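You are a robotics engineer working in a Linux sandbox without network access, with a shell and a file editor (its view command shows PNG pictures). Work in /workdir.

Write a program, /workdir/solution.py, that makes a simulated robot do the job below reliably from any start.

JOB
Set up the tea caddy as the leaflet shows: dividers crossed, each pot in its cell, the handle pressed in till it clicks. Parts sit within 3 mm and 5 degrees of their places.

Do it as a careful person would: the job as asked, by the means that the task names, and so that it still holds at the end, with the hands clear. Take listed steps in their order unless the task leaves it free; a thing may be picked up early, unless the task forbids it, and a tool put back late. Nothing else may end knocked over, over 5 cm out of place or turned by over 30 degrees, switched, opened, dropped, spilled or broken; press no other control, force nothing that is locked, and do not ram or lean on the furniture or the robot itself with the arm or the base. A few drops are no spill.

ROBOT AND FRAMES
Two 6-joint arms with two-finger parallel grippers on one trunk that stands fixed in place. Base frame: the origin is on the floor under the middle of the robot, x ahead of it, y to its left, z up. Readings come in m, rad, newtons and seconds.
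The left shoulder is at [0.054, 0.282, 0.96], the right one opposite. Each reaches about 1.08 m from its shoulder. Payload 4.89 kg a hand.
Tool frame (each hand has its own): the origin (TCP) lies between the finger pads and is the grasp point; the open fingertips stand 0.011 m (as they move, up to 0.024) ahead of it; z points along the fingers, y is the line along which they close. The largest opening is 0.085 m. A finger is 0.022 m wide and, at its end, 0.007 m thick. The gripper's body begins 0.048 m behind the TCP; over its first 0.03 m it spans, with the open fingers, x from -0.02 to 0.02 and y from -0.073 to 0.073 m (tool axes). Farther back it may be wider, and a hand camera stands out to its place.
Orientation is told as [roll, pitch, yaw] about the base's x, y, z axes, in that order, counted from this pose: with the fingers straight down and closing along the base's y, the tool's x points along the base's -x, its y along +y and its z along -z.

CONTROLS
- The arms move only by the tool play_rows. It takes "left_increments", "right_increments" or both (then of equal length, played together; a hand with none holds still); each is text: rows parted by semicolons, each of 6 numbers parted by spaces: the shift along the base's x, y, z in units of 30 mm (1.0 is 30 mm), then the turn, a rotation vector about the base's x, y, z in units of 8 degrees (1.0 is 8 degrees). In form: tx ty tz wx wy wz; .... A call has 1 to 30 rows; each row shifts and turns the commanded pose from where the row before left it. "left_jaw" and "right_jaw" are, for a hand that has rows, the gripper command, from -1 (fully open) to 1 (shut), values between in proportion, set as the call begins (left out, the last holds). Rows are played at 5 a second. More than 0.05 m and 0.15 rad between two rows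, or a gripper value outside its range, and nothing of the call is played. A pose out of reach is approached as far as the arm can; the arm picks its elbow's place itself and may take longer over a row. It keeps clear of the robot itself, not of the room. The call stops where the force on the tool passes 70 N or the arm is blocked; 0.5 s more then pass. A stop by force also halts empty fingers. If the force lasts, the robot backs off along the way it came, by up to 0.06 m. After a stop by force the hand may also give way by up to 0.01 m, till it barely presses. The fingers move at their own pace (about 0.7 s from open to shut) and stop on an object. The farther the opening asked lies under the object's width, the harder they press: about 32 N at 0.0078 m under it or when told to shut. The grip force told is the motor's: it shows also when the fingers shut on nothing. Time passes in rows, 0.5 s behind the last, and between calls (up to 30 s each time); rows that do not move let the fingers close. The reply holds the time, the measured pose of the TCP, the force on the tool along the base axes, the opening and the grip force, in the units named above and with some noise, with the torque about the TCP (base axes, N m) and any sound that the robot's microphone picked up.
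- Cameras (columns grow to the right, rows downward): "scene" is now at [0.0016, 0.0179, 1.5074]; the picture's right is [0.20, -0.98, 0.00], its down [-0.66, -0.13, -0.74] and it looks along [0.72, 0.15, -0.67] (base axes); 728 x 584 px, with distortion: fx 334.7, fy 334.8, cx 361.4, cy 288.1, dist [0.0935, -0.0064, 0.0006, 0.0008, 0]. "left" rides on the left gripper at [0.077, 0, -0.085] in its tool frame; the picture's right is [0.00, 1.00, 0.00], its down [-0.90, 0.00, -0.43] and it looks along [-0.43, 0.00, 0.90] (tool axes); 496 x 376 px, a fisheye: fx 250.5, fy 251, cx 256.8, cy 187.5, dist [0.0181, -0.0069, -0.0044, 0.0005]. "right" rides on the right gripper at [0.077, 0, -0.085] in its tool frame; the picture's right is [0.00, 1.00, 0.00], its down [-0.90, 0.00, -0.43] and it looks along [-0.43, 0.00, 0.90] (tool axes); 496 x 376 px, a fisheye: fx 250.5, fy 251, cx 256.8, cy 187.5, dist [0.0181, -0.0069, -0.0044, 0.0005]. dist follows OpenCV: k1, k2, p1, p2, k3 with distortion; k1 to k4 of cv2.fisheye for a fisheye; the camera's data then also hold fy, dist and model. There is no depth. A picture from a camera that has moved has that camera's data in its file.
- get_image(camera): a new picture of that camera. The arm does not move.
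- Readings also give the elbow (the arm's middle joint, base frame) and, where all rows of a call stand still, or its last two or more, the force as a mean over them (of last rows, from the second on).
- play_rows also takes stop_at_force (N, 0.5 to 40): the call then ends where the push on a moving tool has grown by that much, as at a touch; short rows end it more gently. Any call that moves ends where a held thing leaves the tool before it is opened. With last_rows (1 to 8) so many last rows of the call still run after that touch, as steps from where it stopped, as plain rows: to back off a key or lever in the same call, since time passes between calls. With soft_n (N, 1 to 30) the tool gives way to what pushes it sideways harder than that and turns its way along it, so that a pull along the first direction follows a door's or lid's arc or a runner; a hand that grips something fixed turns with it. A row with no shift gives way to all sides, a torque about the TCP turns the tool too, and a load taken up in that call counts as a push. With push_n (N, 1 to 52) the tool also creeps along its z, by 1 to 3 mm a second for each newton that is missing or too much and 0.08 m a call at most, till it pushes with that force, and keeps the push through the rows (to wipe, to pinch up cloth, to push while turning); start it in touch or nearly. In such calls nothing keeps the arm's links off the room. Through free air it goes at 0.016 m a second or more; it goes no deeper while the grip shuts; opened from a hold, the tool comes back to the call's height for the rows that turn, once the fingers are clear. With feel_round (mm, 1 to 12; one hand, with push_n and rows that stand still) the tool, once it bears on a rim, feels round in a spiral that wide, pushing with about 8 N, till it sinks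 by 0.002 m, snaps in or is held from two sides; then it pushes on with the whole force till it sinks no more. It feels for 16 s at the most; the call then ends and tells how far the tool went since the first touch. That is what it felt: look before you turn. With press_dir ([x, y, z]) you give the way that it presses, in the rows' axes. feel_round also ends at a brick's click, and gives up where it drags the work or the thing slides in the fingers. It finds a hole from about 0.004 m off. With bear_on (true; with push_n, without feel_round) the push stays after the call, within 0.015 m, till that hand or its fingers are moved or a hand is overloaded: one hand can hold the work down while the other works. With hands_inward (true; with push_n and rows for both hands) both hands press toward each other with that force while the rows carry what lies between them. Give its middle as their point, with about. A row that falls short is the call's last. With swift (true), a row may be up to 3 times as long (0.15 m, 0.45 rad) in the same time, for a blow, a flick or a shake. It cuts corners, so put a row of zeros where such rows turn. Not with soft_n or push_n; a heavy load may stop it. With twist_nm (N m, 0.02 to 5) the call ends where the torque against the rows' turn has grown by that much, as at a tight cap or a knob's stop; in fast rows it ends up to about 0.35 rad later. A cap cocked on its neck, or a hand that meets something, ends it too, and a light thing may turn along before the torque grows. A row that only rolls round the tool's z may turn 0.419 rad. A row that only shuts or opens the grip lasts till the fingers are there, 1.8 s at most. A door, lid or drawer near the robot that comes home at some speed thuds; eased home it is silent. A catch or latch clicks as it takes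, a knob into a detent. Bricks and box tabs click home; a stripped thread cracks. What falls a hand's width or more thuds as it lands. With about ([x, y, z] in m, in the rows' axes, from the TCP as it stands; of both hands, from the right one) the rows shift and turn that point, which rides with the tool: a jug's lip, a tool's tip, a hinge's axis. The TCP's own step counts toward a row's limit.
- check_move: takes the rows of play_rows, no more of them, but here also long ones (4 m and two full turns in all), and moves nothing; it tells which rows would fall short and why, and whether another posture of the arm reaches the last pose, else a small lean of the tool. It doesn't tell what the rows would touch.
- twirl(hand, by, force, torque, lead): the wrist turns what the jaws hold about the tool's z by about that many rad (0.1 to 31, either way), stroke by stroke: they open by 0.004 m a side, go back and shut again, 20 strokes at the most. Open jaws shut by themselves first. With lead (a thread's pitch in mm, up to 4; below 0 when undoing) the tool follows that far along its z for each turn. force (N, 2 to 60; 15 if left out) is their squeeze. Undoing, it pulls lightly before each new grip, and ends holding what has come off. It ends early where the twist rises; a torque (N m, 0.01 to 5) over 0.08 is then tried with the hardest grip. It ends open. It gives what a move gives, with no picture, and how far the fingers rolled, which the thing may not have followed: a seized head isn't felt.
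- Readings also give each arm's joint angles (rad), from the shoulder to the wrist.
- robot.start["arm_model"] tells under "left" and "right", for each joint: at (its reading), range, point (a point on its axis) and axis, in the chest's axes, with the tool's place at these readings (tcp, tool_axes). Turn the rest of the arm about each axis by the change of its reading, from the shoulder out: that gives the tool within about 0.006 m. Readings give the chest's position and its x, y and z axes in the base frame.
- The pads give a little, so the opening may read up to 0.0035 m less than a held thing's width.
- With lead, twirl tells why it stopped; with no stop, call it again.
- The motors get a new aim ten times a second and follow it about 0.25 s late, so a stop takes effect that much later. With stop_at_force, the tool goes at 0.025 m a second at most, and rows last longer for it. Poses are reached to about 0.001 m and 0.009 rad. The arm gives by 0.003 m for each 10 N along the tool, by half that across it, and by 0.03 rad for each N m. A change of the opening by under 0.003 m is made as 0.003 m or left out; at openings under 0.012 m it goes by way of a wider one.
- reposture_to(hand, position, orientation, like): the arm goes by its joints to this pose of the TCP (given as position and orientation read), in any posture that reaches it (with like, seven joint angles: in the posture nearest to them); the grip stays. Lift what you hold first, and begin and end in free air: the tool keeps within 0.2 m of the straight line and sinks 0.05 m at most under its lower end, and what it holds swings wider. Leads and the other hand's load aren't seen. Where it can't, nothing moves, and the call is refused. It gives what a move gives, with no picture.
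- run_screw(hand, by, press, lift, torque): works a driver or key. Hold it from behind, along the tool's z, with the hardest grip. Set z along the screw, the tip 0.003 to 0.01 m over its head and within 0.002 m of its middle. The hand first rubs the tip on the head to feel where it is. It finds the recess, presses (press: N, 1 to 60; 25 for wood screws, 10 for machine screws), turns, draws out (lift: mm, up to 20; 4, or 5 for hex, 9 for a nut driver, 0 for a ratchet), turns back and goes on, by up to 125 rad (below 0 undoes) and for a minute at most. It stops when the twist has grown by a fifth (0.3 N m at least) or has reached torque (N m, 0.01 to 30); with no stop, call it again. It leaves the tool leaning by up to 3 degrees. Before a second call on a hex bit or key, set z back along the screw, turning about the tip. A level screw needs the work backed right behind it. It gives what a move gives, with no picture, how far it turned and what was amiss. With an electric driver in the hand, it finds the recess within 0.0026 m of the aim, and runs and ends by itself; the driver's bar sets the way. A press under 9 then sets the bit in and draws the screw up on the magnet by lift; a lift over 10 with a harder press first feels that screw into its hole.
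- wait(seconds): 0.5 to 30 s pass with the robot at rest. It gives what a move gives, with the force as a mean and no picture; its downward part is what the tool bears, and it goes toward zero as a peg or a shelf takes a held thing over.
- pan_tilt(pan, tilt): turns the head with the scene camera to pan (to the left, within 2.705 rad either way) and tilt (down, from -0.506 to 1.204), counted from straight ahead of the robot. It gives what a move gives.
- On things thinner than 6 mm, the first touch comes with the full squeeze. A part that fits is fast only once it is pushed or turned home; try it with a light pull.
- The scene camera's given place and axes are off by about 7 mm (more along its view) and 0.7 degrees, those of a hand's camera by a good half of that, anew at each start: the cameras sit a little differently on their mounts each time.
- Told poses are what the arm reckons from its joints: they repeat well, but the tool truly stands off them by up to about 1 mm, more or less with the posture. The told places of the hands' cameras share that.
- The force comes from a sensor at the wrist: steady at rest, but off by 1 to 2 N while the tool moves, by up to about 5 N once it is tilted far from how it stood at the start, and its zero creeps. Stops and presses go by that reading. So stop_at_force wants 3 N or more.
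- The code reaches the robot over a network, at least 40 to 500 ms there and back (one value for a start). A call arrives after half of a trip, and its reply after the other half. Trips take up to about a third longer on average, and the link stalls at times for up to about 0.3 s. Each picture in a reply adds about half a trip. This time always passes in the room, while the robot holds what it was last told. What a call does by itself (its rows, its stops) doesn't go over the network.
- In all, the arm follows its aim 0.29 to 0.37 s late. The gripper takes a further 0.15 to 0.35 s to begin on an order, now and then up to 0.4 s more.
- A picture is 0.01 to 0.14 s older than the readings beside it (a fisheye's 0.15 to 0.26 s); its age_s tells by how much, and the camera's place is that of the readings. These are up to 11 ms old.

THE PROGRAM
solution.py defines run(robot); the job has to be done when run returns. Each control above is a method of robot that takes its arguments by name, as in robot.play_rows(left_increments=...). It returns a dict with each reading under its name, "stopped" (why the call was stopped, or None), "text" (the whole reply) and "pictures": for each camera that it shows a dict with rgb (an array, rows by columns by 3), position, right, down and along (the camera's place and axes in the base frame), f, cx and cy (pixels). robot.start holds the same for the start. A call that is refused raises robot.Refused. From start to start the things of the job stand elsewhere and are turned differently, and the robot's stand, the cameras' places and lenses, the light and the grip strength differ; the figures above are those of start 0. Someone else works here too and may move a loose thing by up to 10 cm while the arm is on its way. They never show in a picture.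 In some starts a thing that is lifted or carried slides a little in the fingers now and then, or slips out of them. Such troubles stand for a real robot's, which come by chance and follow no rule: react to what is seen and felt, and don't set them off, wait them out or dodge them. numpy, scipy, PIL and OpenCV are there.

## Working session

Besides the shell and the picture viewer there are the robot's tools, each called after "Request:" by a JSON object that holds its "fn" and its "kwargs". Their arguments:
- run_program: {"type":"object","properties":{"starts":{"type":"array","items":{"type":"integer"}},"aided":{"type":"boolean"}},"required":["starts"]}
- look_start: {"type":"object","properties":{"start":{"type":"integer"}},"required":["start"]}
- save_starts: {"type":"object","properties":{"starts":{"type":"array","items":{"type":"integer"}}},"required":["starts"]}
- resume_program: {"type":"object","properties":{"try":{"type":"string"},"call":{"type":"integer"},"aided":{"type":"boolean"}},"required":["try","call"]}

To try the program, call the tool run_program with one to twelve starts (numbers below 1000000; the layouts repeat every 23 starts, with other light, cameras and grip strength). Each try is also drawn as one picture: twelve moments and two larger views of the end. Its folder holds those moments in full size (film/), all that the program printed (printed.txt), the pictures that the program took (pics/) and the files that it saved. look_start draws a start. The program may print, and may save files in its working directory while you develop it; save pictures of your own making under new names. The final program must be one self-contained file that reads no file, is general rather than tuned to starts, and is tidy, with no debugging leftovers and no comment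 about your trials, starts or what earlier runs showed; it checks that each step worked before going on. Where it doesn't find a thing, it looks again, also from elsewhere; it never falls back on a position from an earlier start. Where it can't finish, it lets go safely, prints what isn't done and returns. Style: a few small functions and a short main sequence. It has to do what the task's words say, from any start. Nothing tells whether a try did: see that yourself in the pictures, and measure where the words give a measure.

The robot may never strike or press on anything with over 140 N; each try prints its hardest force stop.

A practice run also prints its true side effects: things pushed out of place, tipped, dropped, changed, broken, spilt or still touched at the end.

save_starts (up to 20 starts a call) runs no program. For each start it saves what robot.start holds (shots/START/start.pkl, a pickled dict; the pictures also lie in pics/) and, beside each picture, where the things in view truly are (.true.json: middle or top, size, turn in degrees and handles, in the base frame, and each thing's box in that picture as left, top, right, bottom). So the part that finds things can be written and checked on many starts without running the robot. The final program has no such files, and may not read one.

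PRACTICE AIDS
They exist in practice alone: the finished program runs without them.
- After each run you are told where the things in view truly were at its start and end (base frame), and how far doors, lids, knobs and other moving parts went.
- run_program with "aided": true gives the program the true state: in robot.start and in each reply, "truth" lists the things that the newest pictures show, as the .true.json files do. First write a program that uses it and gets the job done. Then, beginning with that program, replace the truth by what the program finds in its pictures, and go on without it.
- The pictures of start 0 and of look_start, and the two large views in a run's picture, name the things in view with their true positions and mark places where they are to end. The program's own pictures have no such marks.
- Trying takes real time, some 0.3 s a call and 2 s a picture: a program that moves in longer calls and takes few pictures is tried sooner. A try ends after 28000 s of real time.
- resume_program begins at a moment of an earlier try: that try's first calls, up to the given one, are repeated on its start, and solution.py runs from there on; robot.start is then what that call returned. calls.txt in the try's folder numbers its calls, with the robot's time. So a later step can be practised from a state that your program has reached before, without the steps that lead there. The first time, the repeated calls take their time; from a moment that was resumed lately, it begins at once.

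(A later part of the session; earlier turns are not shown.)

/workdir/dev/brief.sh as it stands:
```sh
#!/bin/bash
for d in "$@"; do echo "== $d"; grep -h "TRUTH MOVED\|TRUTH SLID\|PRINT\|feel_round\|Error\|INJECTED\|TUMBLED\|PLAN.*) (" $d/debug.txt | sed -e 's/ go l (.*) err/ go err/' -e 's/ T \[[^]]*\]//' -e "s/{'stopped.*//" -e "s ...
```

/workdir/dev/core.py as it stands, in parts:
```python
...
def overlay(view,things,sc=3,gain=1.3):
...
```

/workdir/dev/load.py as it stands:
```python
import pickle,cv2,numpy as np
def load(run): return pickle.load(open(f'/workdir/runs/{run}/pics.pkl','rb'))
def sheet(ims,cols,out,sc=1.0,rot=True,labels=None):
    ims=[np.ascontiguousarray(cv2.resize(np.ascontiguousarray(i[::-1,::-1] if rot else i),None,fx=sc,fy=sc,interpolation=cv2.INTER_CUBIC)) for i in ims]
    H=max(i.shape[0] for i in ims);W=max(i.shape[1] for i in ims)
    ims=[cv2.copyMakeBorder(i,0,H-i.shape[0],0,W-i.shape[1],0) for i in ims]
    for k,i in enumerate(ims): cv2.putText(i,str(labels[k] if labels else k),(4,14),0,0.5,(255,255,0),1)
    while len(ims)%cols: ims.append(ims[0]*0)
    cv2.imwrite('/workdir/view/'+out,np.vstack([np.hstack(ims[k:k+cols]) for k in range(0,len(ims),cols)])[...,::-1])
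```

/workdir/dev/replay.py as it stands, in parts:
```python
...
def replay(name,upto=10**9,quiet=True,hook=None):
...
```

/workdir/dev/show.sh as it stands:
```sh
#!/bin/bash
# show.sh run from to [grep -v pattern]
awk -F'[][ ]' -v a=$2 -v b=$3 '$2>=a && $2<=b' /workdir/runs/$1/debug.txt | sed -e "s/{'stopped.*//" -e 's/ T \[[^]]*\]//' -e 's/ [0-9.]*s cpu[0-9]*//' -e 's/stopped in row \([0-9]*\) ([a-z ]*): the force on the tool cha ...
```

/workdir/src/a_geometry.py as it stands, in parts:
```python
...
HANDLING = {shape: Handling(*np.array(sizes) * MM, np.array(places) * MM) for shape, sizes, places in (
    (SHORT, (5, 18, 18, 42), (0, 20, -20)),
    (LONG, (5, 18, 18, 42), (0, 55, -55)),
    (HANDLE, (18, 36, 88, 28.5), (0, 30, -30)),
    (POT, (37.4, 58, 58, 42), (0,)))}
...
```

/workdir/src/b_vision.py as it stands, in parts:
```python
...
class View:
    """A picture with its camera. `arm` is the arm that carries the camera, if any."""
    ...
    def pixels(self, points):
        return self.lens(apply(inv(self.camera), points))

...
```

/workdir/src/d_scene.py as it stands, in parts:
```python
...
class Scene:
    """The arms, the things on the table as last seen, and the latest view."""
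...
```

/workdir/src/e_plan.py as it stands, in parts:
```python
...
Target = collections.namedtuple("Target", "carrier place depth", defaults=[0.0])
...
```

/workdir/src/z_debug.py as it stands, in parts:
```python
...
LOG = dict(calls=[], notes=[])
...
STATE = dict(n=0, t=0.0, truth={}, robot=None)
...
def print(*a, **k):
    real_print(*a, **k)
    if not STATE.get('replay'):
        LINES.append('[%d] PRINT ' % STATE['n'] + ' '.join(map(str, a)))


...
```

```bash
cd /workdir; for s in 20 21; do W=230 dev/brief.sh runs/018_start$s | sed -e 's/ [0-9.]*s cpu[0-9]*//' -e 's/array//g' | grep -v "SLID\|not between\|^weak\|^lowered\|feel_round" | grep -v "MOVED \(tea caddy\|short\|long\)" | head -44; done
```

```text
== runs/018_start20
[16] INJECTED DROP first short divider row 7 of 11
[18] PRINT Trying again: the first short divider slipped out.
[30] TUMBLED first short divider 0.67 (830.0 118.0 750.2 | 0.37 -0.18 -179.87) middle [830.  118.1 771.2] views 4 truth [(([882., 302., 769.]), -14.0, 0), (([830., 119., 771.]), 0.0, 0)]
[37] INJECTED DROP second short divider row 9 of 14
[39] PRINT Trying again: the second short divider slipped out.
[51] TUMBLED second short divider 0.66 (848.0 145.7 773.3 | -55.97 23.11 149.12) middle [835.1 133.1 784.1] views 4 truth [(([836., 134., 785.]), -31.0, 60), (([830., 119., 771.]), 0.0, 0)]
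[51] PLAN second short divider ('left cost 0.20 w 42', '(-21.2 -19.5 21.0 | -90.00 0.00 165.00)') ('right cost 0.06 w 5', '(26.1 0.0 20.6 | -0.00 -30.00 180.00)') ('left cost 0.00 w 5', '(-15.6 0.0 43.6 | 0.00 -40.00 
[56] PRINT Trying again: the fingers met something on the way to the second short divider.
[68] TUMBLED second short divider 0.68 (850.6 146.5 773.2 | 55.17 -22.54 -31.74) middle [837.6 134.2 784.3] views 4 truth [(([838., 135., 784.]), -32.0, 60), (([832., 120., 771.]), -1.0, 0)]
[68] PLAN second short divider ('left cost 0.20 w 42', '(21.2 19.5 21.0 | -90.00 0.00 -15.00)') ('right cost 0.06 w 5', '(-28.6 0.0 18.6 | 0.00 -45.00 0.00)') ('left cost 0.00 w 5', '(12.1 -0.0 44.5 | 0.00 -30.00 180.
[73] PRINT Trying again: the fingers met something on the way to the second short divider.
[85] TUMBLED second short divider 0.69 (852.1 147.4 772.9 | -55.24 22.60 147.92) middle [839.  135.2 784. ] views 4 truth [(([839., 136., 784.]), -33.0, 60), (([834., 121., 771.]), -1.0, 0)]
[85] PLAN second short divider ('left cost 0.20 w 42', '(-21.2 -19.5 21.0 | -90.00 0.00 165.00)') ('right cost 0.06 w 5', '(26.1 0.0 20.6 | -0.00 -30.00 180.00)') ('left cost 0.00 w 5', '(-15.6 0.0 43.6 | 0.00 -40.00 
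[90] PRINT Trying again: the fingers met something on the way to the second short divider.
[102] TUMBLED second short divider 0.67 (852.8 147.6 773.2 | -55.13 22.35 147.56) middle [839.7 135.5 784.3] views 4 truth [(([840., 137., 784.]), -33.0, 60), (([835., 121., 771.]), -2.0, 0)]
[102] PLAN second short divider ('left cost 0.60 w 42', '(-22.0 -22.4 21.0 | -90.00 0.00 165.00)') ('right cost 0.06 w 5', '(26.1 0.0 20.6 | -0.00 -30.00 180.00)') ('left cost 0.00 w 5', '(-15.6 0.0 43.6 | 0.00 -40.00
[107] PRINT Trying again: the fingers met something on the way to the second short divider.
[119] TUMBLED second short divider 0.70 (855.0 149.0 773.2 | -55.18 22.48 147.16) middle [841.8 137.  784.2] views 4 truth [(([842., 138., 784.]), -33.0, 60), (([837., 122., 771.]), -2.0, 0)]
[119] PLAN second short divider ('left cost 0.20 w 42', '(-21.2 -19.5 21.0 | -90.00 0.00 165.00)') ('right cost 0.06 w 5', '(26.1 0.0 20.6 | -0.00 -30.00 180.00)') ('left cost 0.00 w 5', '(-15.6 0.0 43.6 | 0.00 -40.00
[123] PRINT Trying again: the fingers met something on the way to the second short divider.
[135] TUMBLED second short divider 0.68 (856.7 150.3 772.9 | 55.05 -22.38 -33.43) middle [843.4 138.4 784. ] views 4 truth [(([844., 139., 784.]), -34.0, 60), (([838., 124., 771.]), -3.0, 0)]
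[135] PLAN second short divider ('left cost 0.60 w 42', '(22.0 22.4 21.0 | -90.00 0.00 -15.00)') ('right cost 0.06 w 5', '(-28.6 0.0 18.6 | 0.00 -45.00 0.00)') ('left cost 0.00 w 5', '(12.1 -0.0 44.5 | 0.00 -30.00 180
[202] PRINT Trying again: the second short divider did not go in.
[227] PRINT Trying again: the second short divider did not go in.
[265] PRINT Trying again: the second short divider did not go in.
[311] PRINT Trying again: the second short divider did not go in.
[362] INJECTED DROP handle row 7 of 10
[364] PRINT Trying again: the handle slipped out.
[376] TUMBLED handle 0.62 (880.9 295.8 748.6 | -0.58 0.07 166.98) middle [880.8 295.3 804.6] views 4 truth [(([881., 296., 804.]), -13.0, 0)]
[396] INJECTED DROP long divider row 15 of 18
[398] PRINT Trying again: the long divider slipped out.
[410] TUMBLED long divider 0.61 (841.8 80.5 793.8 | 88.75 0.07 -67.80) middle [822.4  72.5 794.3] views 4 truth [(([823.,  74., 794.]), -68.0, 90)]
[410] PLAN long divider ('left cost 0.15 w 42', '(0.0 20.2 21.0 | -90.00 0.00 0.00)') ('right cost 0.15 w 5', '(-60.6 0.0 3.9 | 180.00 -60.00 180.00)') ('left cost 0.00 w 5', '(-8.3 0.0 44.5 | 0.00 -20.00 0.00)')
[467] INJECTED DROP sugar pot row 5 of 13
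[469]     TRUTH MOVED sugar pot [928. -76. 765.] 129.0 -> [ 953. -106.  765.] -51.0 tilt 90
[469] PRINT Trying again: the sugar pot slipped out.
[481] TUMBLED sugar pot 0.52 (924.3 -131.0 761.8 | 87.66 -4.39 130.73) middle [ 952.4 -106.9  763.3] views 4 truth [(([ 953., -106.,  765.]), -51.0, 90)]
[481] PLAN sugar pot ('right cost 0.00 w 49', '(0.0 6.8 12.2 | -180.00 -75.00 90.00)') ('left cost 0.00 w 37', '(3.4 2.0 82.4 | 0.00 -10.00 -150.00)')
[497] PRINT Trying again: the sugar pot slipped out.
[510] TUMBLED sugar pot 0.47 (894.5 -137.9 813.8 | 177.46 3.94 105.23) middle [ 896.8 -140.   776.9] views 4 truth [(([ 896., -139.,  777.]), -22.0, 180)]
[510] PLAN sugar pot ('right cost 0.40 w 49', '(-0.0 -4.2 -1.5 | 180.00 15.00 90.00)') ('left cost 0.00 w 49', '(-3.4 -5.9 33.8 | -0.00 -75.00 60.00)') ('right cost 0.00 w 37', '(0.0 0.0 80.8 | 0.00 0.00 45.00)')
[512]     TRUTH MOVED sugar pot [ 896. -139.  777.] -22.0 -> [952. -91. 777.] -22.0 tilt 180
[513] PRINT Trying again: the sugar pot is not where it was.
== runs/018_start21
[28] INJECTED DROP first short divider row 10 of 15
[56] PRINT Trying again: the first short divider does not sit right.
[68] TUMBLED first short divider 0.77 (662.2 199.4 772.9 | -2.41 -23.29 103.17) middle [663.2 191.1 792.2] views 4 truth [(([802., 378., 769.]), -27.0, 0), (([663., 191., 792.]), -77.0, 23)]
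[70] PLAN first short divider ('left cost 0.06 w 5', '(-16.8 0.0 -1.8 | 180.00 15.00 180.00)') ('right cost 0.14 w 5', '(59.8 0.0 13.2 | 0.00 75.00 0.00)') ('left cost 0.00 w 5', '(0.0 0.0 42.2 | 0.00 0.00 0.00)')
[74] PLAN first short divider ('left cost 0.06 w 5', '(-16.8 0.0 -1.8 | 180.00 15.00 180.00)') ('right cost 0.14 w 5', '(59.8 0.0 13.2 | 0.00 75.00 0.00)') ('left cost 0.00 w 5', '(0.0 0.0 42.2 | 0.00 0.00 0.00)')
[117] INJECTED DROP second short divider row 8 of 15
[119] PRINT Trying again: the second short divider slipped out.
[131] TUMBLED second short divider 0.75 (762.0 296.0 739.6 | -1.74 0.05 130.09) middle [761.5 295.6 760.6] views 4 truth [(([762., 295., 761.]), -50.0, 0), (([662., 185., 791.]), 105.0, 158)]
[154] INJECTED DROP handle row 4 of 10
[156]     TRUTH MOVED caddy handle [835. 444. 804.] -27.0 -> [836. 446. 804.] -27.0 tilt 0
[156] PRINT Trying again: the handle slipped out.
[168] TUMBLED handle 0.70 (835.1 445.4 748.1 | -0.05 -0.01 -26.65) middle [835.1 445.4 804.1] views 4 truth [(([836., 446., 804.]), -27.0, 0)]
[188]     TRUTH MOVED caddy handle [785. 346. 804.] -27.0 -> [785. 344. 804.] -27.0 tilt 0
[188]     TRUTH MOVED divider rack [813. 400. 750.] -117.0 -> [812. 398. 750.] -117.0 tilt 0
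[189] INJECTED DROP long divider row 12 of 16
[191] PRINT Trying again: the long divider slipped out.
[203] TUMBLED long divider 0.74 (717.9 266.1 793.0 | 88.47 -0.05 -13.76) middle [712.9 245.7 793.6] views 4 truth [(([713., 246., 794.]), -14.0, 90)]
[203] PLAN long divider ('left cost 0.15 w 42', '(0.0 20.2 21.0 | -90.00 0.00 0.00)') ('right cost 0.15 w 5', '(-60.6 0.0 3.9 | 180.00 -60.00 180.00)') ('left cost 0.00 w 5', '(-8.3 0.0 44.5 | 0.00 -20.00 0.00)')
[290] INJECTED DROP sugar pot row 5 of 17
[292] PRINT Trying again: the sugar pot slipped out.
[304] TUMBLED sugar pot 0.46 (907.3 27.3 761.6 | 86.75 -17.84 -22.48) middle [892.5  -6.6 763.6] views 4 truth [(([893.,  -7., 765.]), -22.0, 90)]
[304] PLAN sugar pot ('left cost 0.30 w 74', '(0.0 7.2 37.0 | -90.00 0.00 0.00)') ('right cost 0.00 w 37', '(0.0 0.0 80.8 | 0.00 0.00 75.00)')
[306] PRINT Trying again: the sugar pot is not where it was.
[318] TUMBLED sugar pot 0.38 (1033.8 152.8 813.3 | 150.88 -28.27 -136.95) middle [1010.3  155.5  784.8] views 4 truth [(([893.,  -7., 765.]), -22.0, 90)]
[318] PLAN sugar pot ('left cost 0.00 w 49', '(5.9 3.4 30.2 | -180.00 75.00 -150.00)') ('right cost 0.00 w 37', '(4.0 -0.0 82.4 | 0.00 -10.00 180.00)')
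[320] PRINT Trying again: the sugar pot is not where it was.
[332] TUMBLED sugar pot 0.29 (1050.2 152.9 796.0 | 143.03 -52.07 -144.39) middle [1018.3  157.4  777.8] views 4 truth [(([893.,  -7., 765.]), -22.0, 90)]
[340] TUMBLED sugar pot 0.35 (1141.5 -204.7 771.2 | 115.94 -37.56 55.82) middle [1174.5 -215.2  758.4] views 4 truth [(([893.,  -7., 765.]), -22.0, 90)]
[348] TUMBLED sugar pot 0.35 (1030.2 126.8 825.4 | 151.17 4.75 -88.56) middle [1012.3  129.   793.1] views 4 truth [(([893.,  -7., 765.]), -22.0, 90)]
[349]     TRUTH MOVED leaflet [1099.  283.  873.] -97.0 -> [1123.  280.  873.] -94.0 tilt 0
[356] TUMBLED sugar pot 0.29 (1073.0 110.0 839.0 | -83.90 70.23 4.61) middle [1073.7  146.9  840.4] views 4 truth [(([893.,  -7., 765.]), -22.0, 90)]
[364] TUMBLED sugar pot 0.34 (1049.1 311.8 799.8 | -45.15 -69.23 -58.67) middle [1058.8  346.3  809.1] views 4 truth [(([893.,  -7., 765.]), -22.0, 90)]
[370] TUMBLED sugar pot 0.34 (1098.1 -426.3 842.9 | 104.50 -16.92 17.07) middle [1111.2 -459.7  834. ] views 3 truth [(([893.,  -7., 765.]), -22.0, 90)]
[378] TUMBLED sugar pot 0.32 (1073.5 115.4 803.0 | 126.52 -26.87 -114.04) middle [1042.3  118.4  783.3] views 4 truth [(([893.,  -7., 765.]), -22.0, 90)]
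[378] PRINT STUCK the sugar pot was not found
[385] PRINT Trying again: the tea pot slipped out.
[397] TUMBLED tea pot 0.62 (908.1 245.0 764.6 | -90.58 -20.31 -15.49) middle [918.1 280.6 764.3] views 4 truth [(([919., 281., 765.]), 164.0, 90)]
[397] PLAN tea pot ('left cost 0.00 w 49', '(3.1 -5.3 28.5 | 180.00 -60.00 -60.00)') ('right cost 0.00 w 37', '(2.0 -7.5 83.2 | 0.00 -20.00 105.00)')
[457] INJECTED DROP coffee pot row 4 of 11
[459] PRINT Trying again: the coffee pot slipped out.
[471] TUMBLED coffee pot 0.61 (638.5 49.6 762.2 | -74.93 74.06 81.00) middle [604.7  64.3 764.8] views 4 truth [(([605.,  65., 765.]), 66.0, 90)]
[476]     TRUTH MOVED tea pot [566. 220. 798.] 155.0 -> [567. 223. 798.] 154.0 tilt 3
[476]     TRUTH MOVED milk powder pot [687. 161. 787.] 24.0 -> [685. 162. 787.] 22.0 tilt 1
```

```bash
cd /workdir; python -c "import mujoco" 2>&1 | tail -1; cp -r src src_018; cat > dev/dump.py <<'E'
"""Replays a run and keeps the scene at each search for a lost part."""
from replay import *
import os
os.makedirs('/workdir/cases',exist_ok=True)
def snap(scene):
    idx={id(t):i for i,t in enumerate(scene.things+list(scene.arms))}
    return dict(things=[(idx.get(id(t.carrier)),t.seat,t.local.copy()) for t in scene.things],
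      arms=[(a.correction.copy(),a.calibrated,a.swing_limit) for a in scene.arms], spread=scene.spread.points)
for name in sys.argv[1:]:
    def hook(kind,*a):
        if kind=='tumbled':
            views,part,score,pose,centre=a; sc=STATE['scene']; n=STATE['n']
            start={k:v for k,v in LOG['start'].items()}
            pickle.dump(dict(start=start,snap=snap(sc),part=sc.things.index(part),pose=pose,score=score,centre=centre,
               views=[(v.picture,v.opening) for v in views],truth={k:v[2] for k,v in STATE['truth'].items()}),open(f'/workdir/cases/{name}_{n:04d}.pkl','wb'))
    name,_,upto=name.partition(':')
    replay(name,int(upto or 10**9),hook=hook); print(name,STATE['n'],flush=True)
E
cd dev; (python dump.py 018_start17:95 018_start19 017_start15:50 017_start18 017_start16:120 > /tmp/a.txt 2>&1 &  python dump.py 018_start20:530 018_start21:480 > /tmp/b.txt 2>&1; wait); cat /tmp/a.txt /tmp/b.txt; ls ../cases | tr '\n' ' '; du -sh ../cases
```

```text
018_start17 95
/workdir/src/f_job.py:82: UserWarning: Gimbal lock detected. Setting third angle to zero since it is not possible to uniquely determine all angles.
  note('plan', part, steps)  # dbg
018_start19 291
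DIVERGED at 27 get_image play_rows
017_start15 26
DIVERGED at 47 play_rows get_image
017_start18 46
DIVERGED at 42 play_rows get_image
017_start16 41
018_start20 530
018_start21 480
017_start18_0043.pkl 018_start17_0030.pkl 018_start17_0050.pkl 018_start17_0070.pkl 018_start17_0088.pkl 018_start19_0029.pkl 018_start19_0050.pkl 018_start19_0071.pkl 018_start19_0157.pkl 018_start19_0222.pkl 018_start20_0030.pkl 018_start20_0051.pkl 018_start20_0068.pkl 018_start20_0085.pkl 018_start20_0102.pkl 018_start20_0119.pkl 018_start20_0135.pkl 018_start20_0376.pkl 018_start20_0410.pkl 018_start20_0481.pkl 018_start20_0510.pkl 018_start20_0526.pkl 018_start21_0068.pkl 018_start21_0131.pkl 018_start21_0168.pkl 018_start21_0203.pkl 018_start21_0304.pkl 018_start21_0318.pkl 018_start21_0332.pkl 018_start21_0340.pkl 018_start21_0348.pkl 018_start21_0356.pkl 018_start21_0364.pkl 018_start21_0370.pkl 018_start21_0378.pkl 018_start21_0397.pkl 018_start21_0471.pkl 164M	../cases
```

```bash
cd /workdir/dev; cat > case.py <<'E'
from core import *
from load import sheet
def case(name):
    d=pickle.load(open(f'/workdir/cases/{name}.pkl','rb'))
    class R: start=d['start']
    sc=Scene(R); allc=sc.things+list(sc.arms)
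    for t,(c,seat,local) in zip(sc.things,d['snap']['things']): t.carrier,t.seat,t.local=(None if c is None else allc[c]),seat,local
    for a,(c,cal,lim) in zip(sc.arms,d['snap']['arms']): a.correction,a.calibrated,a.swing_limit=c,cal,lim
    sc.spread=Delaunay(d['snap']['spread']); views=[]
    for pic,op in d['views']:
        sc.left.opening=op; views.append(View(pic,sc.left))
    part=sc.things[d['part']]; part.carrier=None; part.pose=d['pose']
    return sc,part,views,d
def crop(view,things,centre,half=70,sc=3):
    im=overlay(view,things,sc); u,v=(view.pixels(centre[None])[0]*sc).astype(int); h=half*sc
    im=cv2.copyMakeBorder(im,h,h,h,h,cv2.BORDER_CONSTANT); u=np.clip(u,0,im.shape[1]-2*h); v=np.clip(v,0,im.shape[0]-2*h)
    return im[v:v+2*h,u:u+2*h]
def home(sc,part): return Target(sc.caddy,part.home,HANDLING[part.shape].depth)
E
cat > v2.py <<'E'
from case import *
from PIL import Image
ims=[]
for n in sys.argv[1:]:
    sc,part,views,d=case(n)
    ims.append(np.vstack([crop(v,[part] if i else [],part.middle,half=75,sc=2) for i,v in enumerate(views[1:3])]))
Image.fromarray(np.hstack(ims)).save('/workdir/view/cases.png')
E
python v2.py 018_start17_0030 018_start17_0070 018_start19_0029 018_start19_0050 018_start20_0051 018_start21_0304
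```

```text
(no output)
```

View /workdir/view/cases.png

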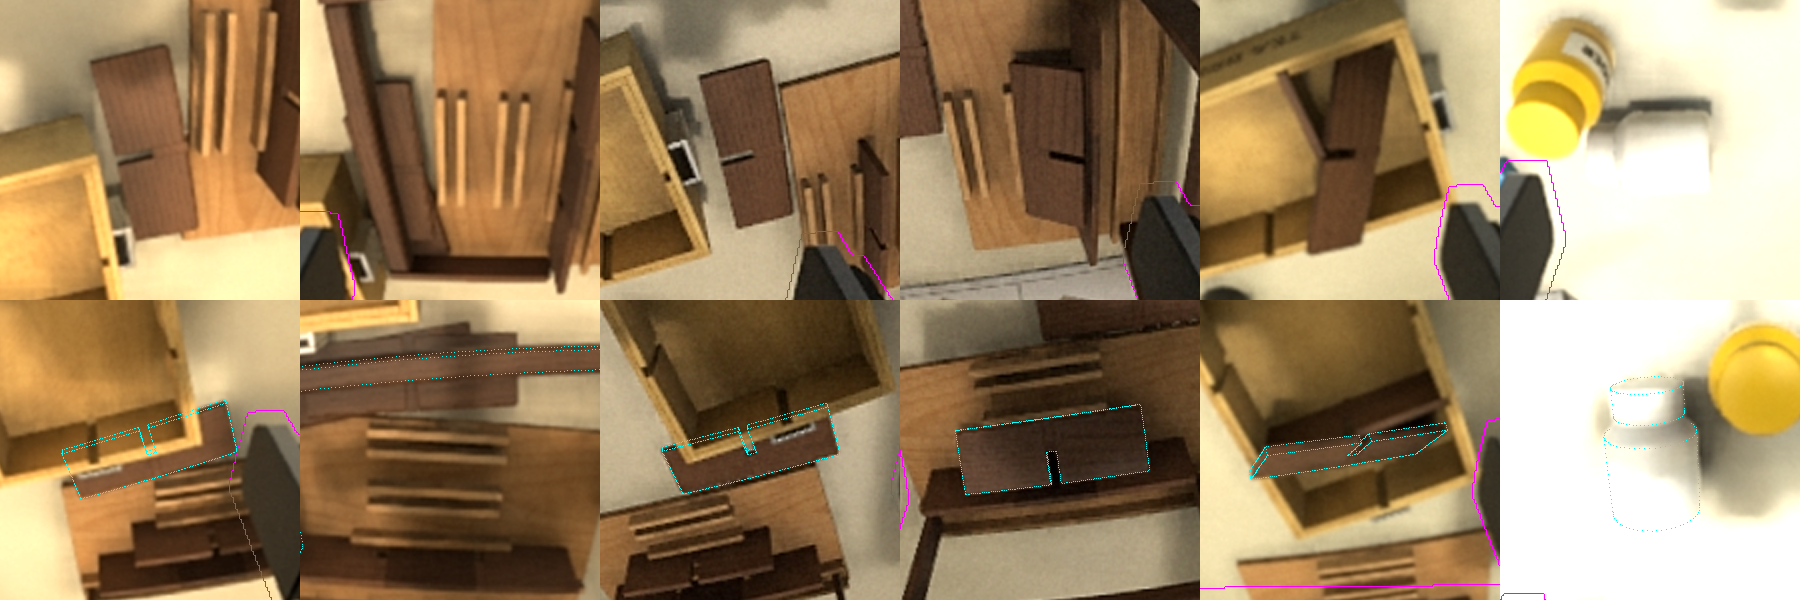

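```bash
cd /workdir; dev/show.sh 018_start17 70 77 "match"; echo; dev/show.sh 018_start20 51 56 ; echo; dev/show.sh 018_start20 136 182 "match\|go r" | cut -c1-175
```

```text
[70] TUMBLED handle 0.74 (764.4 328.3 767.4 | 94.05 -3.17 -5.57) middle [759.2 272.7 763.4] views 4 truth [(([760., 272., 764.]), -6.0, 94)]
[70] PLAN handle ('left cost 0.27 w 11', '(-40.0 16.3 104.0 | -90.00 0.00 0.00)') ('right cost 0.14 w 18', '(50.1 0.0 112.8 | 0.00 30.00 0.00)') ('left cost 0.00 w 18', '(-15.6 0.0 113.6 | 0.00 -40.00
[71]   go l (714.0 227.8 851.4 | 4.05 -3.17 -5.57) err [-0.5 -0.  -0.2] [-5.  4.  3.] F [-0.2, 0.6, 0.8] w 27.4 0.2   
[73]   go l (713.8 226.3 851.4 | 4.00 -3.64 -5.74) err [0.3 0.  0.5] [ 5. -4.  1.] F [0.0, 0.0, 0.5] w 27.4 0.1   
[74]   go l (713.8 226.3 851.4 | 4.00 -3.64 -5.74) err [ 0.4  0.1 -0. ] [-5.  1. -5.] F [0.1, 0.4, 0.8] w 27.4 0.2   
[75]   go l (714.2 228.1 773.8 | 3.82 -3.62 -5.92) err [-0.1  0.  -1. ] [-2.  0. -2.] F [-0.1, -0.1, 1.5] w 27.4 0.0 {'stop_at_force': 5}  
[76]     TRUTH MOVED short divider0 [776. 228. 751.] -7.0 -> [777. 231. 751.] -10.0 tilt 94
[76]     TRUTH MOVED short divider1 [799. 226. 748.] 0.0 -> [800. 228. 748.] -3.0 tilt 93
[76]   go l (714.2 228.1 773.8 | 3.82 -3.62 -5.92) err [-0.1 -0.1 -0.7] [-2.  0. -2.] F [-0.2, -0.9, 2.5] w 16.0 35.9   
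[76] gripped handle w 16.0
[76] PRINT Trying again: the handle is not between the fingers.
[77]   go l (714.1 228.0 773.3 | 3.76 -3.61 -5.98) err [-0.  -0.  -0.2] [-1.  0. -1.] F [-0.2, -0.4, 1.6] w 25.8 0.0   

[51] TUMBLED second short divider 0.66 (848.0 145.7 773.3 | -55.97 23.11 149.12) middle [835.1 133.1 784.1] views 4 truth [(([836., 134., 785.]), -31.0, 60), (([830., 119., 771.]), 0.0, 0)]
[51] PLAN second short divider ('left cost 0.20 w 42', '(-21.2 -19.5 21.0 | -90.00 0.00 165.00)') ('right cost 0.06 w 5', '(26.1 0.0 20.6 | -0.00 -30.00 180.00)') ('left cost 0.00 w 5', '(-15.6 0.0 43
[52]   go l (852.0 135.7 859.8 | -31.56 -10.48 -39.35) err [ 0.1 -0.  -0.3] [ 1. -3. -4.] F [-0.9, -0.1, 0.7] w 58.0 0.0   
[53]   match second short divider r0.00 0.70 (848.6 146.0 773.2 | -56.00 23.10 149.47) d [ 0.6  0.3 -0.1]
[54]   go l (861.8 145.1 859.8 | -31.54 -10.46 -39.00) err [ 0.4 -0.  -0.1] [-0.  4.  3.] F [-0.7, 0.2, 0.9] w 58.0 0.1   
[55]   go l (861.8 145.1 859.8 | -31.54 -10.46 -39.00) err [ 0.3  0.1 -0.1] [-1. -5. -1.] F [-0.7, 0.0, 0.7] w 58.0 0.0   
[56]   go l (852.8 136.1 807.2 | -31.45 -10.62 -39.05) err [ 6.2  5.7 13.9] [-0. -2. -0.] F [-0.8, -0.4, 0.3] w 58.0 0.1 {'stop_at_force': 5} TOUCH
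[56] PRINT Trying again: the fingers met something on the way to the second short divider.

[136]   go l (861.6 141.8 860.2 | -32.53 -9.88 -42.09) err [0.3 0.  0.2] [-1. -2. -2.] F [-1.2, -0.1, 0.6] w 58.0 0.1   
[138]   go l (871.9 151.1 860.2 | -32.51 -9.91 -41.80) err [ 0.4 -0.7  0.3] [ 3. -0. -1.] F [-1.0, 0.1, 0.9] w 58.0 0.1   
[139]   go l (871.9 151.1 860.2 | -32.51 -9.91 -41.80) err [-0.   0.3 -0.1] [-5.  0.  1.] F [-0.6, 0.4, 1.0] w 58.0 0.1   
[140]   go l (862.1 142.5 809.4 | -32.64 -10.02 -41.74) err [ 0.3 -0.3 -0.1] [-2.  0.  0.] F [-0.9, 0.1, 0.9] w 58.0 0.2 {'stop_at_force': 5}  
[141]   go l (862.1 142.5 809.4 | -32.64 -10.02 -41.74) err [ 0.3 -0.2  0.1] [-2.  0.  0.] F [-0.6, 0.4, 0.9] w 42.0 30.7   
[141] gripped second short divider w 42.0
[142]     TRUTH LEFT short divider1 [838. 124. 771.] -3.0 tilt 0
[142]   go l (736.5 42.6 869.2 | -40.88 32.30 31.69) err [-0.3  0.6  0.5] [-4.  0. -7.] F [-0.5, 0.3, 0.0] w 42.0 31.0   
[145]   held second short divider (710.5 24.9 849.0 | 53.51 20.37 41.18) tool (22.2 22.5 20.6 | -90.18 0.51 -15.00) pick 0 [0.67, 0.57, 0.52, 0.41, 0.52, 0.47, 0.13, 0.24, 0.1
[148]     TRUTH SLID short divider0 [16.5  0.7 26.9] -> [-20.2  -0.1  18.8] tilt 58
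[148] gripped second short divider w 5.3
[149]   go l (736.3 43.0 869.5 | -41.01 32.38 31.35) err [-0.2  0.   0.4] [2. 3. 4.] F [-0.9, -0.4, 0.1] w 68.0 0.0   
[150]   go l (736.5 120.0 933.6 | -40.87 32.45 31.57) err [-0.6 -0.1  0.1] [1. 1. 1.] F [-0.7, -0.8, -0.1] w 68.0 0.0   
[151]   go l (420.1 317.1 1026.4 | 0.00 0.00 4.90) err [ 0.2  0.5 -0.8] [-2. -0. -2.] F [0.1, -0.2, 0.5] w 68.0 0.1   
[153]   go l (720.1 102.5 957.4 | 0.17 -37.18 -90.08) err [0.8 0.8 0.2] [-0. -0.  0.] F [-1.1, -0.3, 0.4] w 28.0 0.0   
[154]   go l (720.2 69.2 913.6 | 0.17 -37.18 -90.08) err [ 0.2  0.2 -0.5] [ 2. -3. -1.] F [-0.9, 0.0, 0.4] w 28.0 0.0   
[155]   held second short divider (720.0 24.5 835.1 | -0.16 7.19 90.25) tool (-28.3 -0.3 19.7 | 0.07 -45.00 -0.30) pick 0 [0.62, 0.56, 0.51, 0.5, 0.44, 0.42, 0.49, 0.39, 0.35,
[156]   go l (719.6 66.2 909.6 | 0.20 -37.18 -89.85) err [ 0.2  0.1 -0.3] [-4. -1. -2.] F [-0.9, 0.0, 0.3] w 28.0 0.0   
[157]   go l (719.9 42.1 877.5 | 0.25 -37.33 -89.95) err [ 0.1  0.  -0.2] [-1. -0. -3.] F [-0.9, 0.0, 0.8] w 28.0 0.1 {'stop_at_force': 5}  
[158]   go l (719.9 42.1 877.5 | 0.25 -37.33 -89.95) err [ 0.2 -0.1 -0.3] [-1. -0. -3.] F [-0.5, 0.0, 0.7] w 4.7 28.5   
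[158] gripped second short divider w 4.7
[159]     TRUTH SLID short divider0 [-20.2  -0.1  18.8] -> [ 0.2 -0.2 26.6] tilt 7
[162]   go l (822.6 66.0 870.0 | 0.00 -30.00 -2.66) err [ 0.3 -0.5  0.2] [3. 0. 4.] F [0.0, -0.7, -0.8] w 4.7 29.0   
[163]   held second short divider (835.0 64.6 826.2 | -0.11 -0.03 178.46) tool (12.1 -0.6 44.0 | 0.11 -30.00 179.08) pick 0 [0.71, 0.69, 0.64, 0.59, 0.59, 0.54, 0.51, 0.52, 0.
[164]   go l (822.8 65.5 854.0 | 0.11 -30.00 -3.68) err [-0.6  0.1  0.2] [-2.  2.  0.] F [0.1, -0.3, -0.5] w 4.7 28.9   
[165]   held second short divider (837.4 64.2 810.1 | 0.02 -0.10 177.32) tool (15.3 -0.7 44.0 | 0.02 -30.00 179.06) pick 1 [0.7, 0.74, 0.7, 0.54, 0.57, 0.54, 0.48, 0.4, 0.34, 
[166]   go l (820.2 65.7 854.0 | 0.02 -30.00 -3.66) err [ 0.4 -0.3 -0.2] [-3. -0. -3.] F [0.4, -0.6, -0.6] w 4.7 28.8   
[167]   go l (820.2 65.7 854.0 | 0.02 -30.00 -3.66) err [-0.4 -0.3 -0. ] [ 1.  2. -0.] F [0.2, -0.9, -0.3] w 4.7 28.3   
[168]   go l (820.2 65.7 854.0 | 0.02 -30.00 -3.66) err [0.2 0.7 0.6] [-1. -5.  1.] F [0.3, -0.8, -0.4] w 4.7 28.6   
[169]   go l (820.2 65.7 854.0 | 0.02 -30.00 -3.66) err [-0.7  0.1 -0.5] [-3.  6.  5.] F [-0.1, -0.4, -0.4] w 4.7 28.4   
[170]   go l (819.7 65.8 794.2 | -0.14 -29.79 -3.40) err [-0.1  0.1 40.6] [-1.  2.  2.] F [1.0, -0.9, 0.6] w 4.7 28.3 {'stop_at_force': 4} TOUCH
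[170] lowered to 40.8 mm over its seat
[171]     TRUTH SLID short divider0 [ 0.2 -0.2 26.6] -> [ 0.9  0.4 24.9] tilt 18
[171]   go l (819.6 65.9 834.8 | -0.23 -29.68 -3.27) err [  4.6   0.1 -16.9] [12. 75. 10.] F [0.6, -0.8, 0.8] w 4.7 27.9 {'push_n': 6, 'feel_round': 2, 'press_dir': [0, 0, -1]
[171] lowered to 23.9 mm over its seat
[172]     TRUTH MOVED tea caddy [837.  95. 766.] -93.0 -> [840.  91. 766.] -94.0 tilt 0
[172]     TRUTH SLID short divider0 [ 0.9  0.4 24.9] -> [ 1.  -0.3 24.5] tilt 22
[172]     TRUTH MOVED short divider1 [838. 124. 771.] -3.0 -> [842. 121. 771.] -4.0 tilt 0
[172]   go l (824.2 66.0 817.9 | 0.29 -25.32 -2.92) err [ 1.3 -4.2 -4.3] [ 10.  -1. -35.] F [2.5, 4.9, 5.2] w 5.3 29.2 {'push_n': 6, 'feel_round': 3, 'press_dir': [0, 0, -1]} 
[172] lowered to 19.6 mm over its seat
[173]     TRUTH MOVED tea caddy [840.  91. 766.] -94.0 -> [839.  90. 766.] -91.0 tilt 0
[173]     TRUTH MOVED short divider1 [842. 121. 771.] -4.0 -> [841. 120. 771.] -1.0 tilt 0
[173]   go l (825.5 61.8 813.6 | 0.92 -25.32 -5.21) err [ 0.   0.4 -0.1] [-10.   3.  56.] F [-3.6, -4.3, 6.2] w 4.7 28.7 {'push_n': 6, 'feel_round': 4, 'press_dir': [0, 0, -1]
[173] lowered to 19.5 mm over its seat
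[174]     TRUTH MOVED tea caddy [839.  90. 766.] -91.0 -> [840.  92. 766.] -90.0 tilt 0
[174]     TRUTH MOVED short divider1 [841. 120. 771.] -1.0 -> [841. 122. 771.] 0.0 tilt 0
[174]   go l (820.2 65.7 870.0 | 0.02 -30.00 -3.66) err [ 0.8  2.1 -3.2] [3. 6. 7.] F [0.4, -0.4, -0.5] w 4.7 29.0   
[175]   held second short divider (836.0 66.8 822.7 | -0.16 -0.32 177.70) tool (15.3 -0.5 44.0 | -0.01 -30.00 179.07) pick 0 [0.51, 0.47, 0.35, 0.44, 0.35, 0.3, 0.37, 0.32, 0.
[176]   go l (823.9 61.9 854.0 | -0.01 -30.00 -0.96) err [ 0.3  0.8 -0.9] [-2. -0.  4.] F [0.6, 0.0, -0.5] w 4.7 28.9   
[177]   held second short divider (839.5 61.9 809.1 | 0.16 0.02 -179.69) tool (15.3 -0.7 44.0 | 0.01 -30.00 178.97) pick 0 [0.47, 0.42, 0.38, 0.41, 0.38, 0.3, 0.35, 0.28, 0.25
[178]   go l (823.7 62.2 854.0 | 0.01 -30.00 -1.07) err [ 0.5  0.4 -0.4] [1. 1. 1.] F [0.3, -0.5, -0.5] w 4.7 28.8   
[179]   go l (823.7 62.2 854.0 | 0.01 -30.00 -1.07) err [-0.2  0.  -0.1] [-2. -1. -1.] F [-0.1, -0.9, -0.6] w 4.7 28.8   
[180]   go l (823.6 62.2 794.1 | -0.07 -30.05 -1.08) err [ 0.  -0.3 23.5] [0. 2. 0.] F [0.7, -0.7, 0.6] w 4.7 28.4 {'stop_at_force': 4} TOUCH
[180] lowered to 23.6 mm over its seat
[181]     TRUTH MOVED tea caddy [840.  92. 766.] -90.0 -> [840.  90. 766.] -89.0 tilt 0
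[181]     TRUTH SLID short divider0 [ 1.  -0.3 24.5] -> [ 1.  -0.2 24.2] tilt 22
[181]     TRUTH MOVED short divider1 [841. 122. 771.] 0.0 -> [840. 120. 771.] 1.0 tilt 0
[181]   go l (823.6 61.9 817.6 | -0.06 -29.97 -1.09) err [ 2.2 -2.1 -5.1] [ 3.  1. 51.] F [5.3, 0.1, 4.9] w 5.3 28.1 {'push_n': 6, 'feel_round': 2, 'press_dir': [0, 0, -1]}  {
[181] lowered to 18.5 mm over its seat
[182]     TRUTH MOVED tea caddy [840.  90. 766.] -89.0 -> [838.  90. 766.] -88.0 tilt 0
[182]     TRUTH MOVED short divider1 [840. 120. 771.] 1.0 -> [838. 120. 771.] 2.0 tilt 0
[182]   go l (825.8 59.8 812.5 | 0.17 -29.91 1.72) err [-2.7  0.6  0.2] [-7. -1. 11.] F [1.6, -4.4, 3.9] w 5.3 28.9 {'push_n': 6, 'feel_round': 3, 'press_dir': [0, 0, -1]}  {'
[182] lowered to 18.7 mm over its seat
```

```bash
cd /workdir; W=185 dev/show.sh 018_start21 27 112 "go r\|match [cmgst][aioue][rlnfg]\|match tea" | awk 'NR<14 || !/go l/ || /TOUCH|push_n/' | grep -v "^\[\(5[7-9]\|6[0-7]\)\]"
```

```text
[27]   go l (785.9 346.8 790.6 | 0.01 -0.07 -26.76) err [ 0.3 -0.2 -0.3] [-1. -1. -1.] F [0.2, -0.1, 0.8] w 4.9 29.1   
[27] gripped first short divider w 4.9
[28] INJECTED DROP first short divider row 10 of 15
[29]     TRUTH LEFT short divider1 [691. 220. 811.] -56.0 tilt 62
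[30]   go l (664.1 216.2 868.3 | 0.00 0.00 -80.31) err [14.6 17.   0.5] [  3.  -1. 121.] F [0.6, 0.7, 2.5] w 4.9 24.6  injected 
[31]     TRUTH MOVED tea caddy [694. 222. 766.] 10.0 -> [691. 216. 766.] 10.0 tilt 0
[31]   go l (664.1 216.2 868.3 | 0.00 0.00 -80.31) err [0.9 1.2 0.9] [11. -5.  4.] F [1.7, 4.5, 4.8] w 5.3 24.3   
[32]   match caddy r0.02 0.77 (690.5 215.6 740.1 | 0.00 -0.00 10.26) d [-2.6 -5.9  0.1]
[32]   held first short divider (664.5 218.1 814.9 | 0.46 0.57 -79.76) tool (0.2 0.8 54.3 | -0.06 -0.00 -0.34) pick 9 [0.09, 0.02, -0.03, 0.05, -0.02, -0.05, 0.1, 0.03, 0.02, 0.16, 0.04
[33]     TRUTH MOVED tea caddy [691. 216. 766.] 10.0 -> [689. 209. 766.] 10.0 tilt 0
[33]   go l (662.3 210.3 864.3 | -0.06 -0.00 -80.08) err [0.2 0.2 5. ] [ 5. -5. -4.] F [-0.5, 6.7, 13.3] w 4.9 24.6   
[34]   match caddy r0.02 0.78 (688.4 208.9 740.2 | 0.00 -0.00 10.07) d [-2.1 -6.7  0.2]
[34]   held first short divider (662.4 210.9 815.0 | 0.31 0.23 -79.55) tool (0.2 0.3 54.3 | -0.02 -0.00 -0.78) pick 0 [0.2, 0.11, 0.06, 0.16, 0.08, 0.03, 0.16, 0.08, 0.06, 0.15, 0.07, 0
[35]     TRUTH SLID short divider1 [-17.2   0.3  57.7] -> [-13.    0.3  57.2] tilt 65
[36]     TRUTH SLID short divider1 [-13.    0.3  57.2] -> [-11.5   0.5  55.6] tilt 66
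[37]     TRUTH SLID short divider1 [-11.5   0.5  55.6] -> [-12.5   1.4  53.8] tilt 65
[39]     TRUTH SLID short divider1 [-12.5   1.4  53.8] -> [-7.5  0.  24.4] tilt 60
[39]   go l (660.0 203.4 805.9 | 0.07 0.07 -80.65) err [ 0.7 -0.1 29.5] [ 3. -1.  3.] F [-0.1, 0.0, 1.7] w 4.9 24.9 {'stop_at_force': 4} TOUCH
[39] lowered to 31.1 mm over its seat
[40]   go l (660.7 203.3 835.4 | 0.17 0.23 -80.50) err [ 1.1  0.9 -1.7] [-10.   6.  -5.] F [-3.2, -1.2, 5.2] w 5.3 25.1 {'push_n': 6, 'feel_round': 2, 'press_dir': [0, 0, -1]}  {'the le
[40] lowered to 29.4 mm over its seat
[41]     TRUTH MOVED tea caddy [688. 208. 766.] 10.0 -> [691. 205. 766.] 11.0 tilt 0
[41]   go l (661.8 204.2 833.7 | -0.29 -0.29 -80.79) err [ 1.   1.1 -3.8] [ 4. -2. -2.] F [-0.9, 2.7, 6.4] w 4.9 25.2 {'push_n': 6, 'feel_round': 3, 'press_dir': [0, 0, -1]}  {'the left
[41] lowered to 25.6 mm over its seat
[42]     TRUTH MOVED tea caddy [691. 205. 766.] 11.0 -> [692. 201. 766.] 12.0 tilt 0
[42]   go l (662.8 205.3 829.9 | -0.11 -0.06 -80.90) err [-1.9  4.5 -6.8] [-20.   6.  70.] F [-0.5, -1.0, 0.9] w 4.9 25.6 {'push_n': 6, 'feel_round': 4, 'press_dir': [0, 0, -1]} stopped
[42] lowered to 18.8 mm over its seat
[44]   match caddy r0.02 0.77 (691.7 200.7 740.2 | -0.00 -0.00 12.48) d [ 3.3 -8.2  0.2]
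[44]   held first short divider (659.5 203.7 826.3 | -0.12 0.12 -79.84) tool (0.2 0.0 54.3 | 0.00 -0.00 -0.77) pick 0 [0.25, 0.2, 0.19, 0.2, 0.11, 0.14, 0.23, 0.12, 0.14, 0.23, 0.13, 0.
[45]     TRUTH SLID short divider1 [-7.5  0.  24.4] -> [-9.2  0.  26.9] tilt 38
[46]   match caddy r0.02 0.82 (691.3 200.8 740.4 | 0.00 -0.00 12.47) d [-0.4  0.1  0.4]
[46]   held first short divider (662.7 194.1 809.6 | -0.09 0.00 -77.58) tool (0.2 0.4 54.3 | -0.02 -0.00 -0.91) pick 0 [0.26, 0.21, 0.14, 0.24, 0.17, 0.12, 0.21, 0.13, 0.14, 0.21, 0.13,
[50]   go l (662.8 194.3 804.3 | -0.08 -0.00 -78.40) err [ 0.1  0.4 50.1] [2. 1. 0.] F [-0.6, 0.9, -0.1] w 4.9 24.6 {'stop_at_force': 4} TOUCH
[50] lowered to 50.1 mm over its seat
[51]     TRUTH MOVED tea caddy [692. 201. 766.] 12.0 -> [690. 194. 766.] 15.0 tilt 0
[51]   go l (662.9 194.7 854.4 | -0.11 0.11 -78.38) err [ -1.4   5.1 -29.2] [-90. -22.  10.] F [-0.5, -0.4, 0.8] w 4.9 24.4 {'push_n': 6, 'feel_round': 2, 'press_dir': [0, 0, -1]} stopp
[51] lowered to 20.9 mm over its seat
[52]   go l (661.5 199.8 825.2 | 0.06 -5.21 -77.81) err [-1.4  3.5 -5.8] [-37. -25.   7.] F [-0.1, -0.1, 0.3] w 4.9 24.9 {'push_n': 6, 'feel_round': 3, 'press_dir': [0, 0, -1]} stopped 
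[52] lowered to 15.1 mm over its seat
[53]   go l (660.1 203.3 798.3 | 1.03 -7.62 -77.52) err [ 0.7  1.  18. ] [-5. -1. -1.] F [0.0, 0.3, 0.1] w 4.9 24.8 {'stop_at_force': 10} TOUCH
[53] lowered to 12.0 mm over its seat
[54]     TRUTH LEFT short divider1 [663. 191. 792.] -77.0 tilt 23
[56]   match caddy r0.02 0.67 (689.7 193.6 740.0 | 0.00 0.00 15.72) d [-1.6 -7.1  0. ]
[56]   refine first short divider 0.29 (660.6 187.1 750.0 | -0.00 -0.01 -73.60) local (-29.9 1.6 10.0 | -0.00 -0.01 -89.33)
[56] PRINT Trying again: the first short divider does not sit right.
[68] TUMBLED first short divider 0.77 (662.2 199.4 772.9 | -2.41 -23.29 103.17) middle [663.2 191.1 792.2] views 4 truth [(([802., 378., 769.]), -27.0, 0), (([663., 191., 792.]), -77.0,
[68] PLAN first short divider ('left cost 0.77 w 5', '(0.0 0.0 42.2 | 0.00 0.00 180.00)')
[70]   match first short divider r0.00 0.77 (663.9 182.3 811.4 | 177.92 -23.26 103.22) d [  1.7 -17.1  38.5]
[70] PLAN first short divider ('left cost 0.06 w 5', '(-16.8 0.0 -1.8 | 180.00 15.00 180.00)') ('right cost 0.14 w 5', '(59.8 0.0 13.2 | 0.00 75.00 0.00)') ('left cost 0.00 w 5', '(0.0 
[72]   match first short divider r0.00 0.82 (661.5 198.7 772.9 | -1.78 -23.17 103.29) d [ -2.3  16.4 -38.5]
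[72] PLAN first short divider ('left cost 0.76 w 5', '(0.0 0.0 42.2 | 0.00 0.00 180.00)')
[74]   match first short divider r0.00 0.76 (663.9 182.1 811.5 | 178.27 -23.13 103.14) d [  2.4 -16.7  38.6]
[74] PLAN first short divider ('left cost 0.06 w 5', '(-16.8 0.0 -1.8 | 180.00 15.00 180.00)') ('right cost 0.14 w 5', '(59.8 0.0 13.2 | 0.00 75.00 0.00)') ('left cost 0.00 w 5', '(0.0 
[76]   match first short divider r0.00 0.78 (663.9 182.4 811.5 | 178.49 -23.06 103.20) d [-0.   0.3  0.1]
[79] gripped first short divider w 4.9
[80]     TRUTH SLID short divider1 [22.4 -0.4 18. ] -> [23.3 -0.2 17.9] tilt 50
[81]     TRUTH SLID short divider1 [23.3 -0.2 17.9] -> [22.7 -0.3 17.9] tilt 60
[84]   held first short divider (721.5 36.9 898.9 | 179.83 -60.09 -89.71) tool (-16.5 -0.1 -1.8 | 179.99 15.00 179.95) pick 0 [0.74, 0.73, 0.7, 0.7, 0.68, 0.65, 0.64, 0.58, 0.53, 0.51, 
[87]     TRUTH SLID short divider1 [22.7 -0.3 17.9] -> [22.4 -0.5 54.3] tilt 60
[87] gripped first short divider w 4.9
[91]     TRUTH SLID short divider1 [22.4 -0.5 54.3] -> [19.2  0.2 57. ] tilt 138
[94]   held first short divider (718.6 27.6 860.6 | -0.43 -37.41 -89.41) tool (62.4 -0.3 16.4 | -0.44 75.00 -0.76) pick 3 [0.58, 0.53, 0.51, 0.6, 0.5, 0.47, 0.58, 0.52, 0.45, 0.57, 0.48
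[97] gripped first short divider w 5.3
[98]     TRUTH SLID short divider1 [19.2  0.2 57. ] -> [-2.8 -0.4 21.7] tilt 138
[101]     TRUTH SLID short divider1 [-2.8 -0.4 21.7] -> [-2.7 -0.4 22. ] tilt 176
[102]   match caddy r0.02 0.83 (689.1 194.0 740.3 | 0.00 -0.00 15.33) d [-0.6  0.3  0.3]
[102]   held first short divider (660.1 185.1 818.0 | -0.21 -0.06 -74.17) tool (-0.4 0.5 50.0 | 0.21 0.00 -0.20) pick 6 [0.69, 0.71, 0.69, 0.71, 0.66, 0.62, 0.76, 0.69, 0.63, 0.7, 0.68,
[104]   match caddy r0.02 0.84 (689.5 194.1 740.2 | 0.00 -0.00 15.33) d [0.4 0.1 0.2]
[104]   held first short divider (661.7 186.4 810.2 | 0.29 -0.17 -74.76) tool (-0.4 0.3 50.0 | 0.23 0.00 -0.24) pick 0 [0.82, 0.75, 0.7, 0.71, 0.68, 0.64, 0.65, 0.65, 0.63, 0.59, 0.59, 
[106]   go l (661.1 186.8 801.7 | 0.19 -0.15 -74.86) err [-0.1 -0.3 28. ] [-1. -0.  0.] F [-0.9, 0.0, 1.0] w 5.3 29.9 {'stop_at_force': 4} TOUCH
[106] lowered to 29.7 mm over its seat
[107]   go l (661.0 186.5 829.7 | 0.17 -0.23 -74.83) err [ -0.7   3.4 -17.6] [-133.  -35.   -1.] F [0.1, 0.1, 1.3] w 4.9 29.7 {'push_n': 6, 'feel_round': 2, 'press_dir': [0, 0, -1]} sto
[107] lowered to 12.1 mm over its seat
[108]   go l (660.3 189.9 794.0 | 0.11 -8.14 -74.89) err [ 0.   0.1 18.1] [ 0. -1.  0.] F [0.3, -0.4, 1.3] w 4.9 29.9 {'stop_at_force': 10} TOUCH
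[108] lowered to 12.1 mm over its seat
[109]     TRUTH LEFT short divider1 [662. 185. 791.] 105.0 tilt 158
[111]   match caddy r0.02 0.78 (689.3 193.7 740.2 | -0.00 -0.00 15.34) d [-0.2 -0.4  0.2]
[111]   refine first short divider 0.66 (660.8 186.9 750.1 | 0.00 -0.01 -74.42) local (-29.3 1.0 10.1 | 0.00 -0.01 -89.76)
[111] PLAN second short divider ('left cost 0.78 w 5', '(0.0 -3.8 42.0 | 6.00 0.00 0.00)')
```

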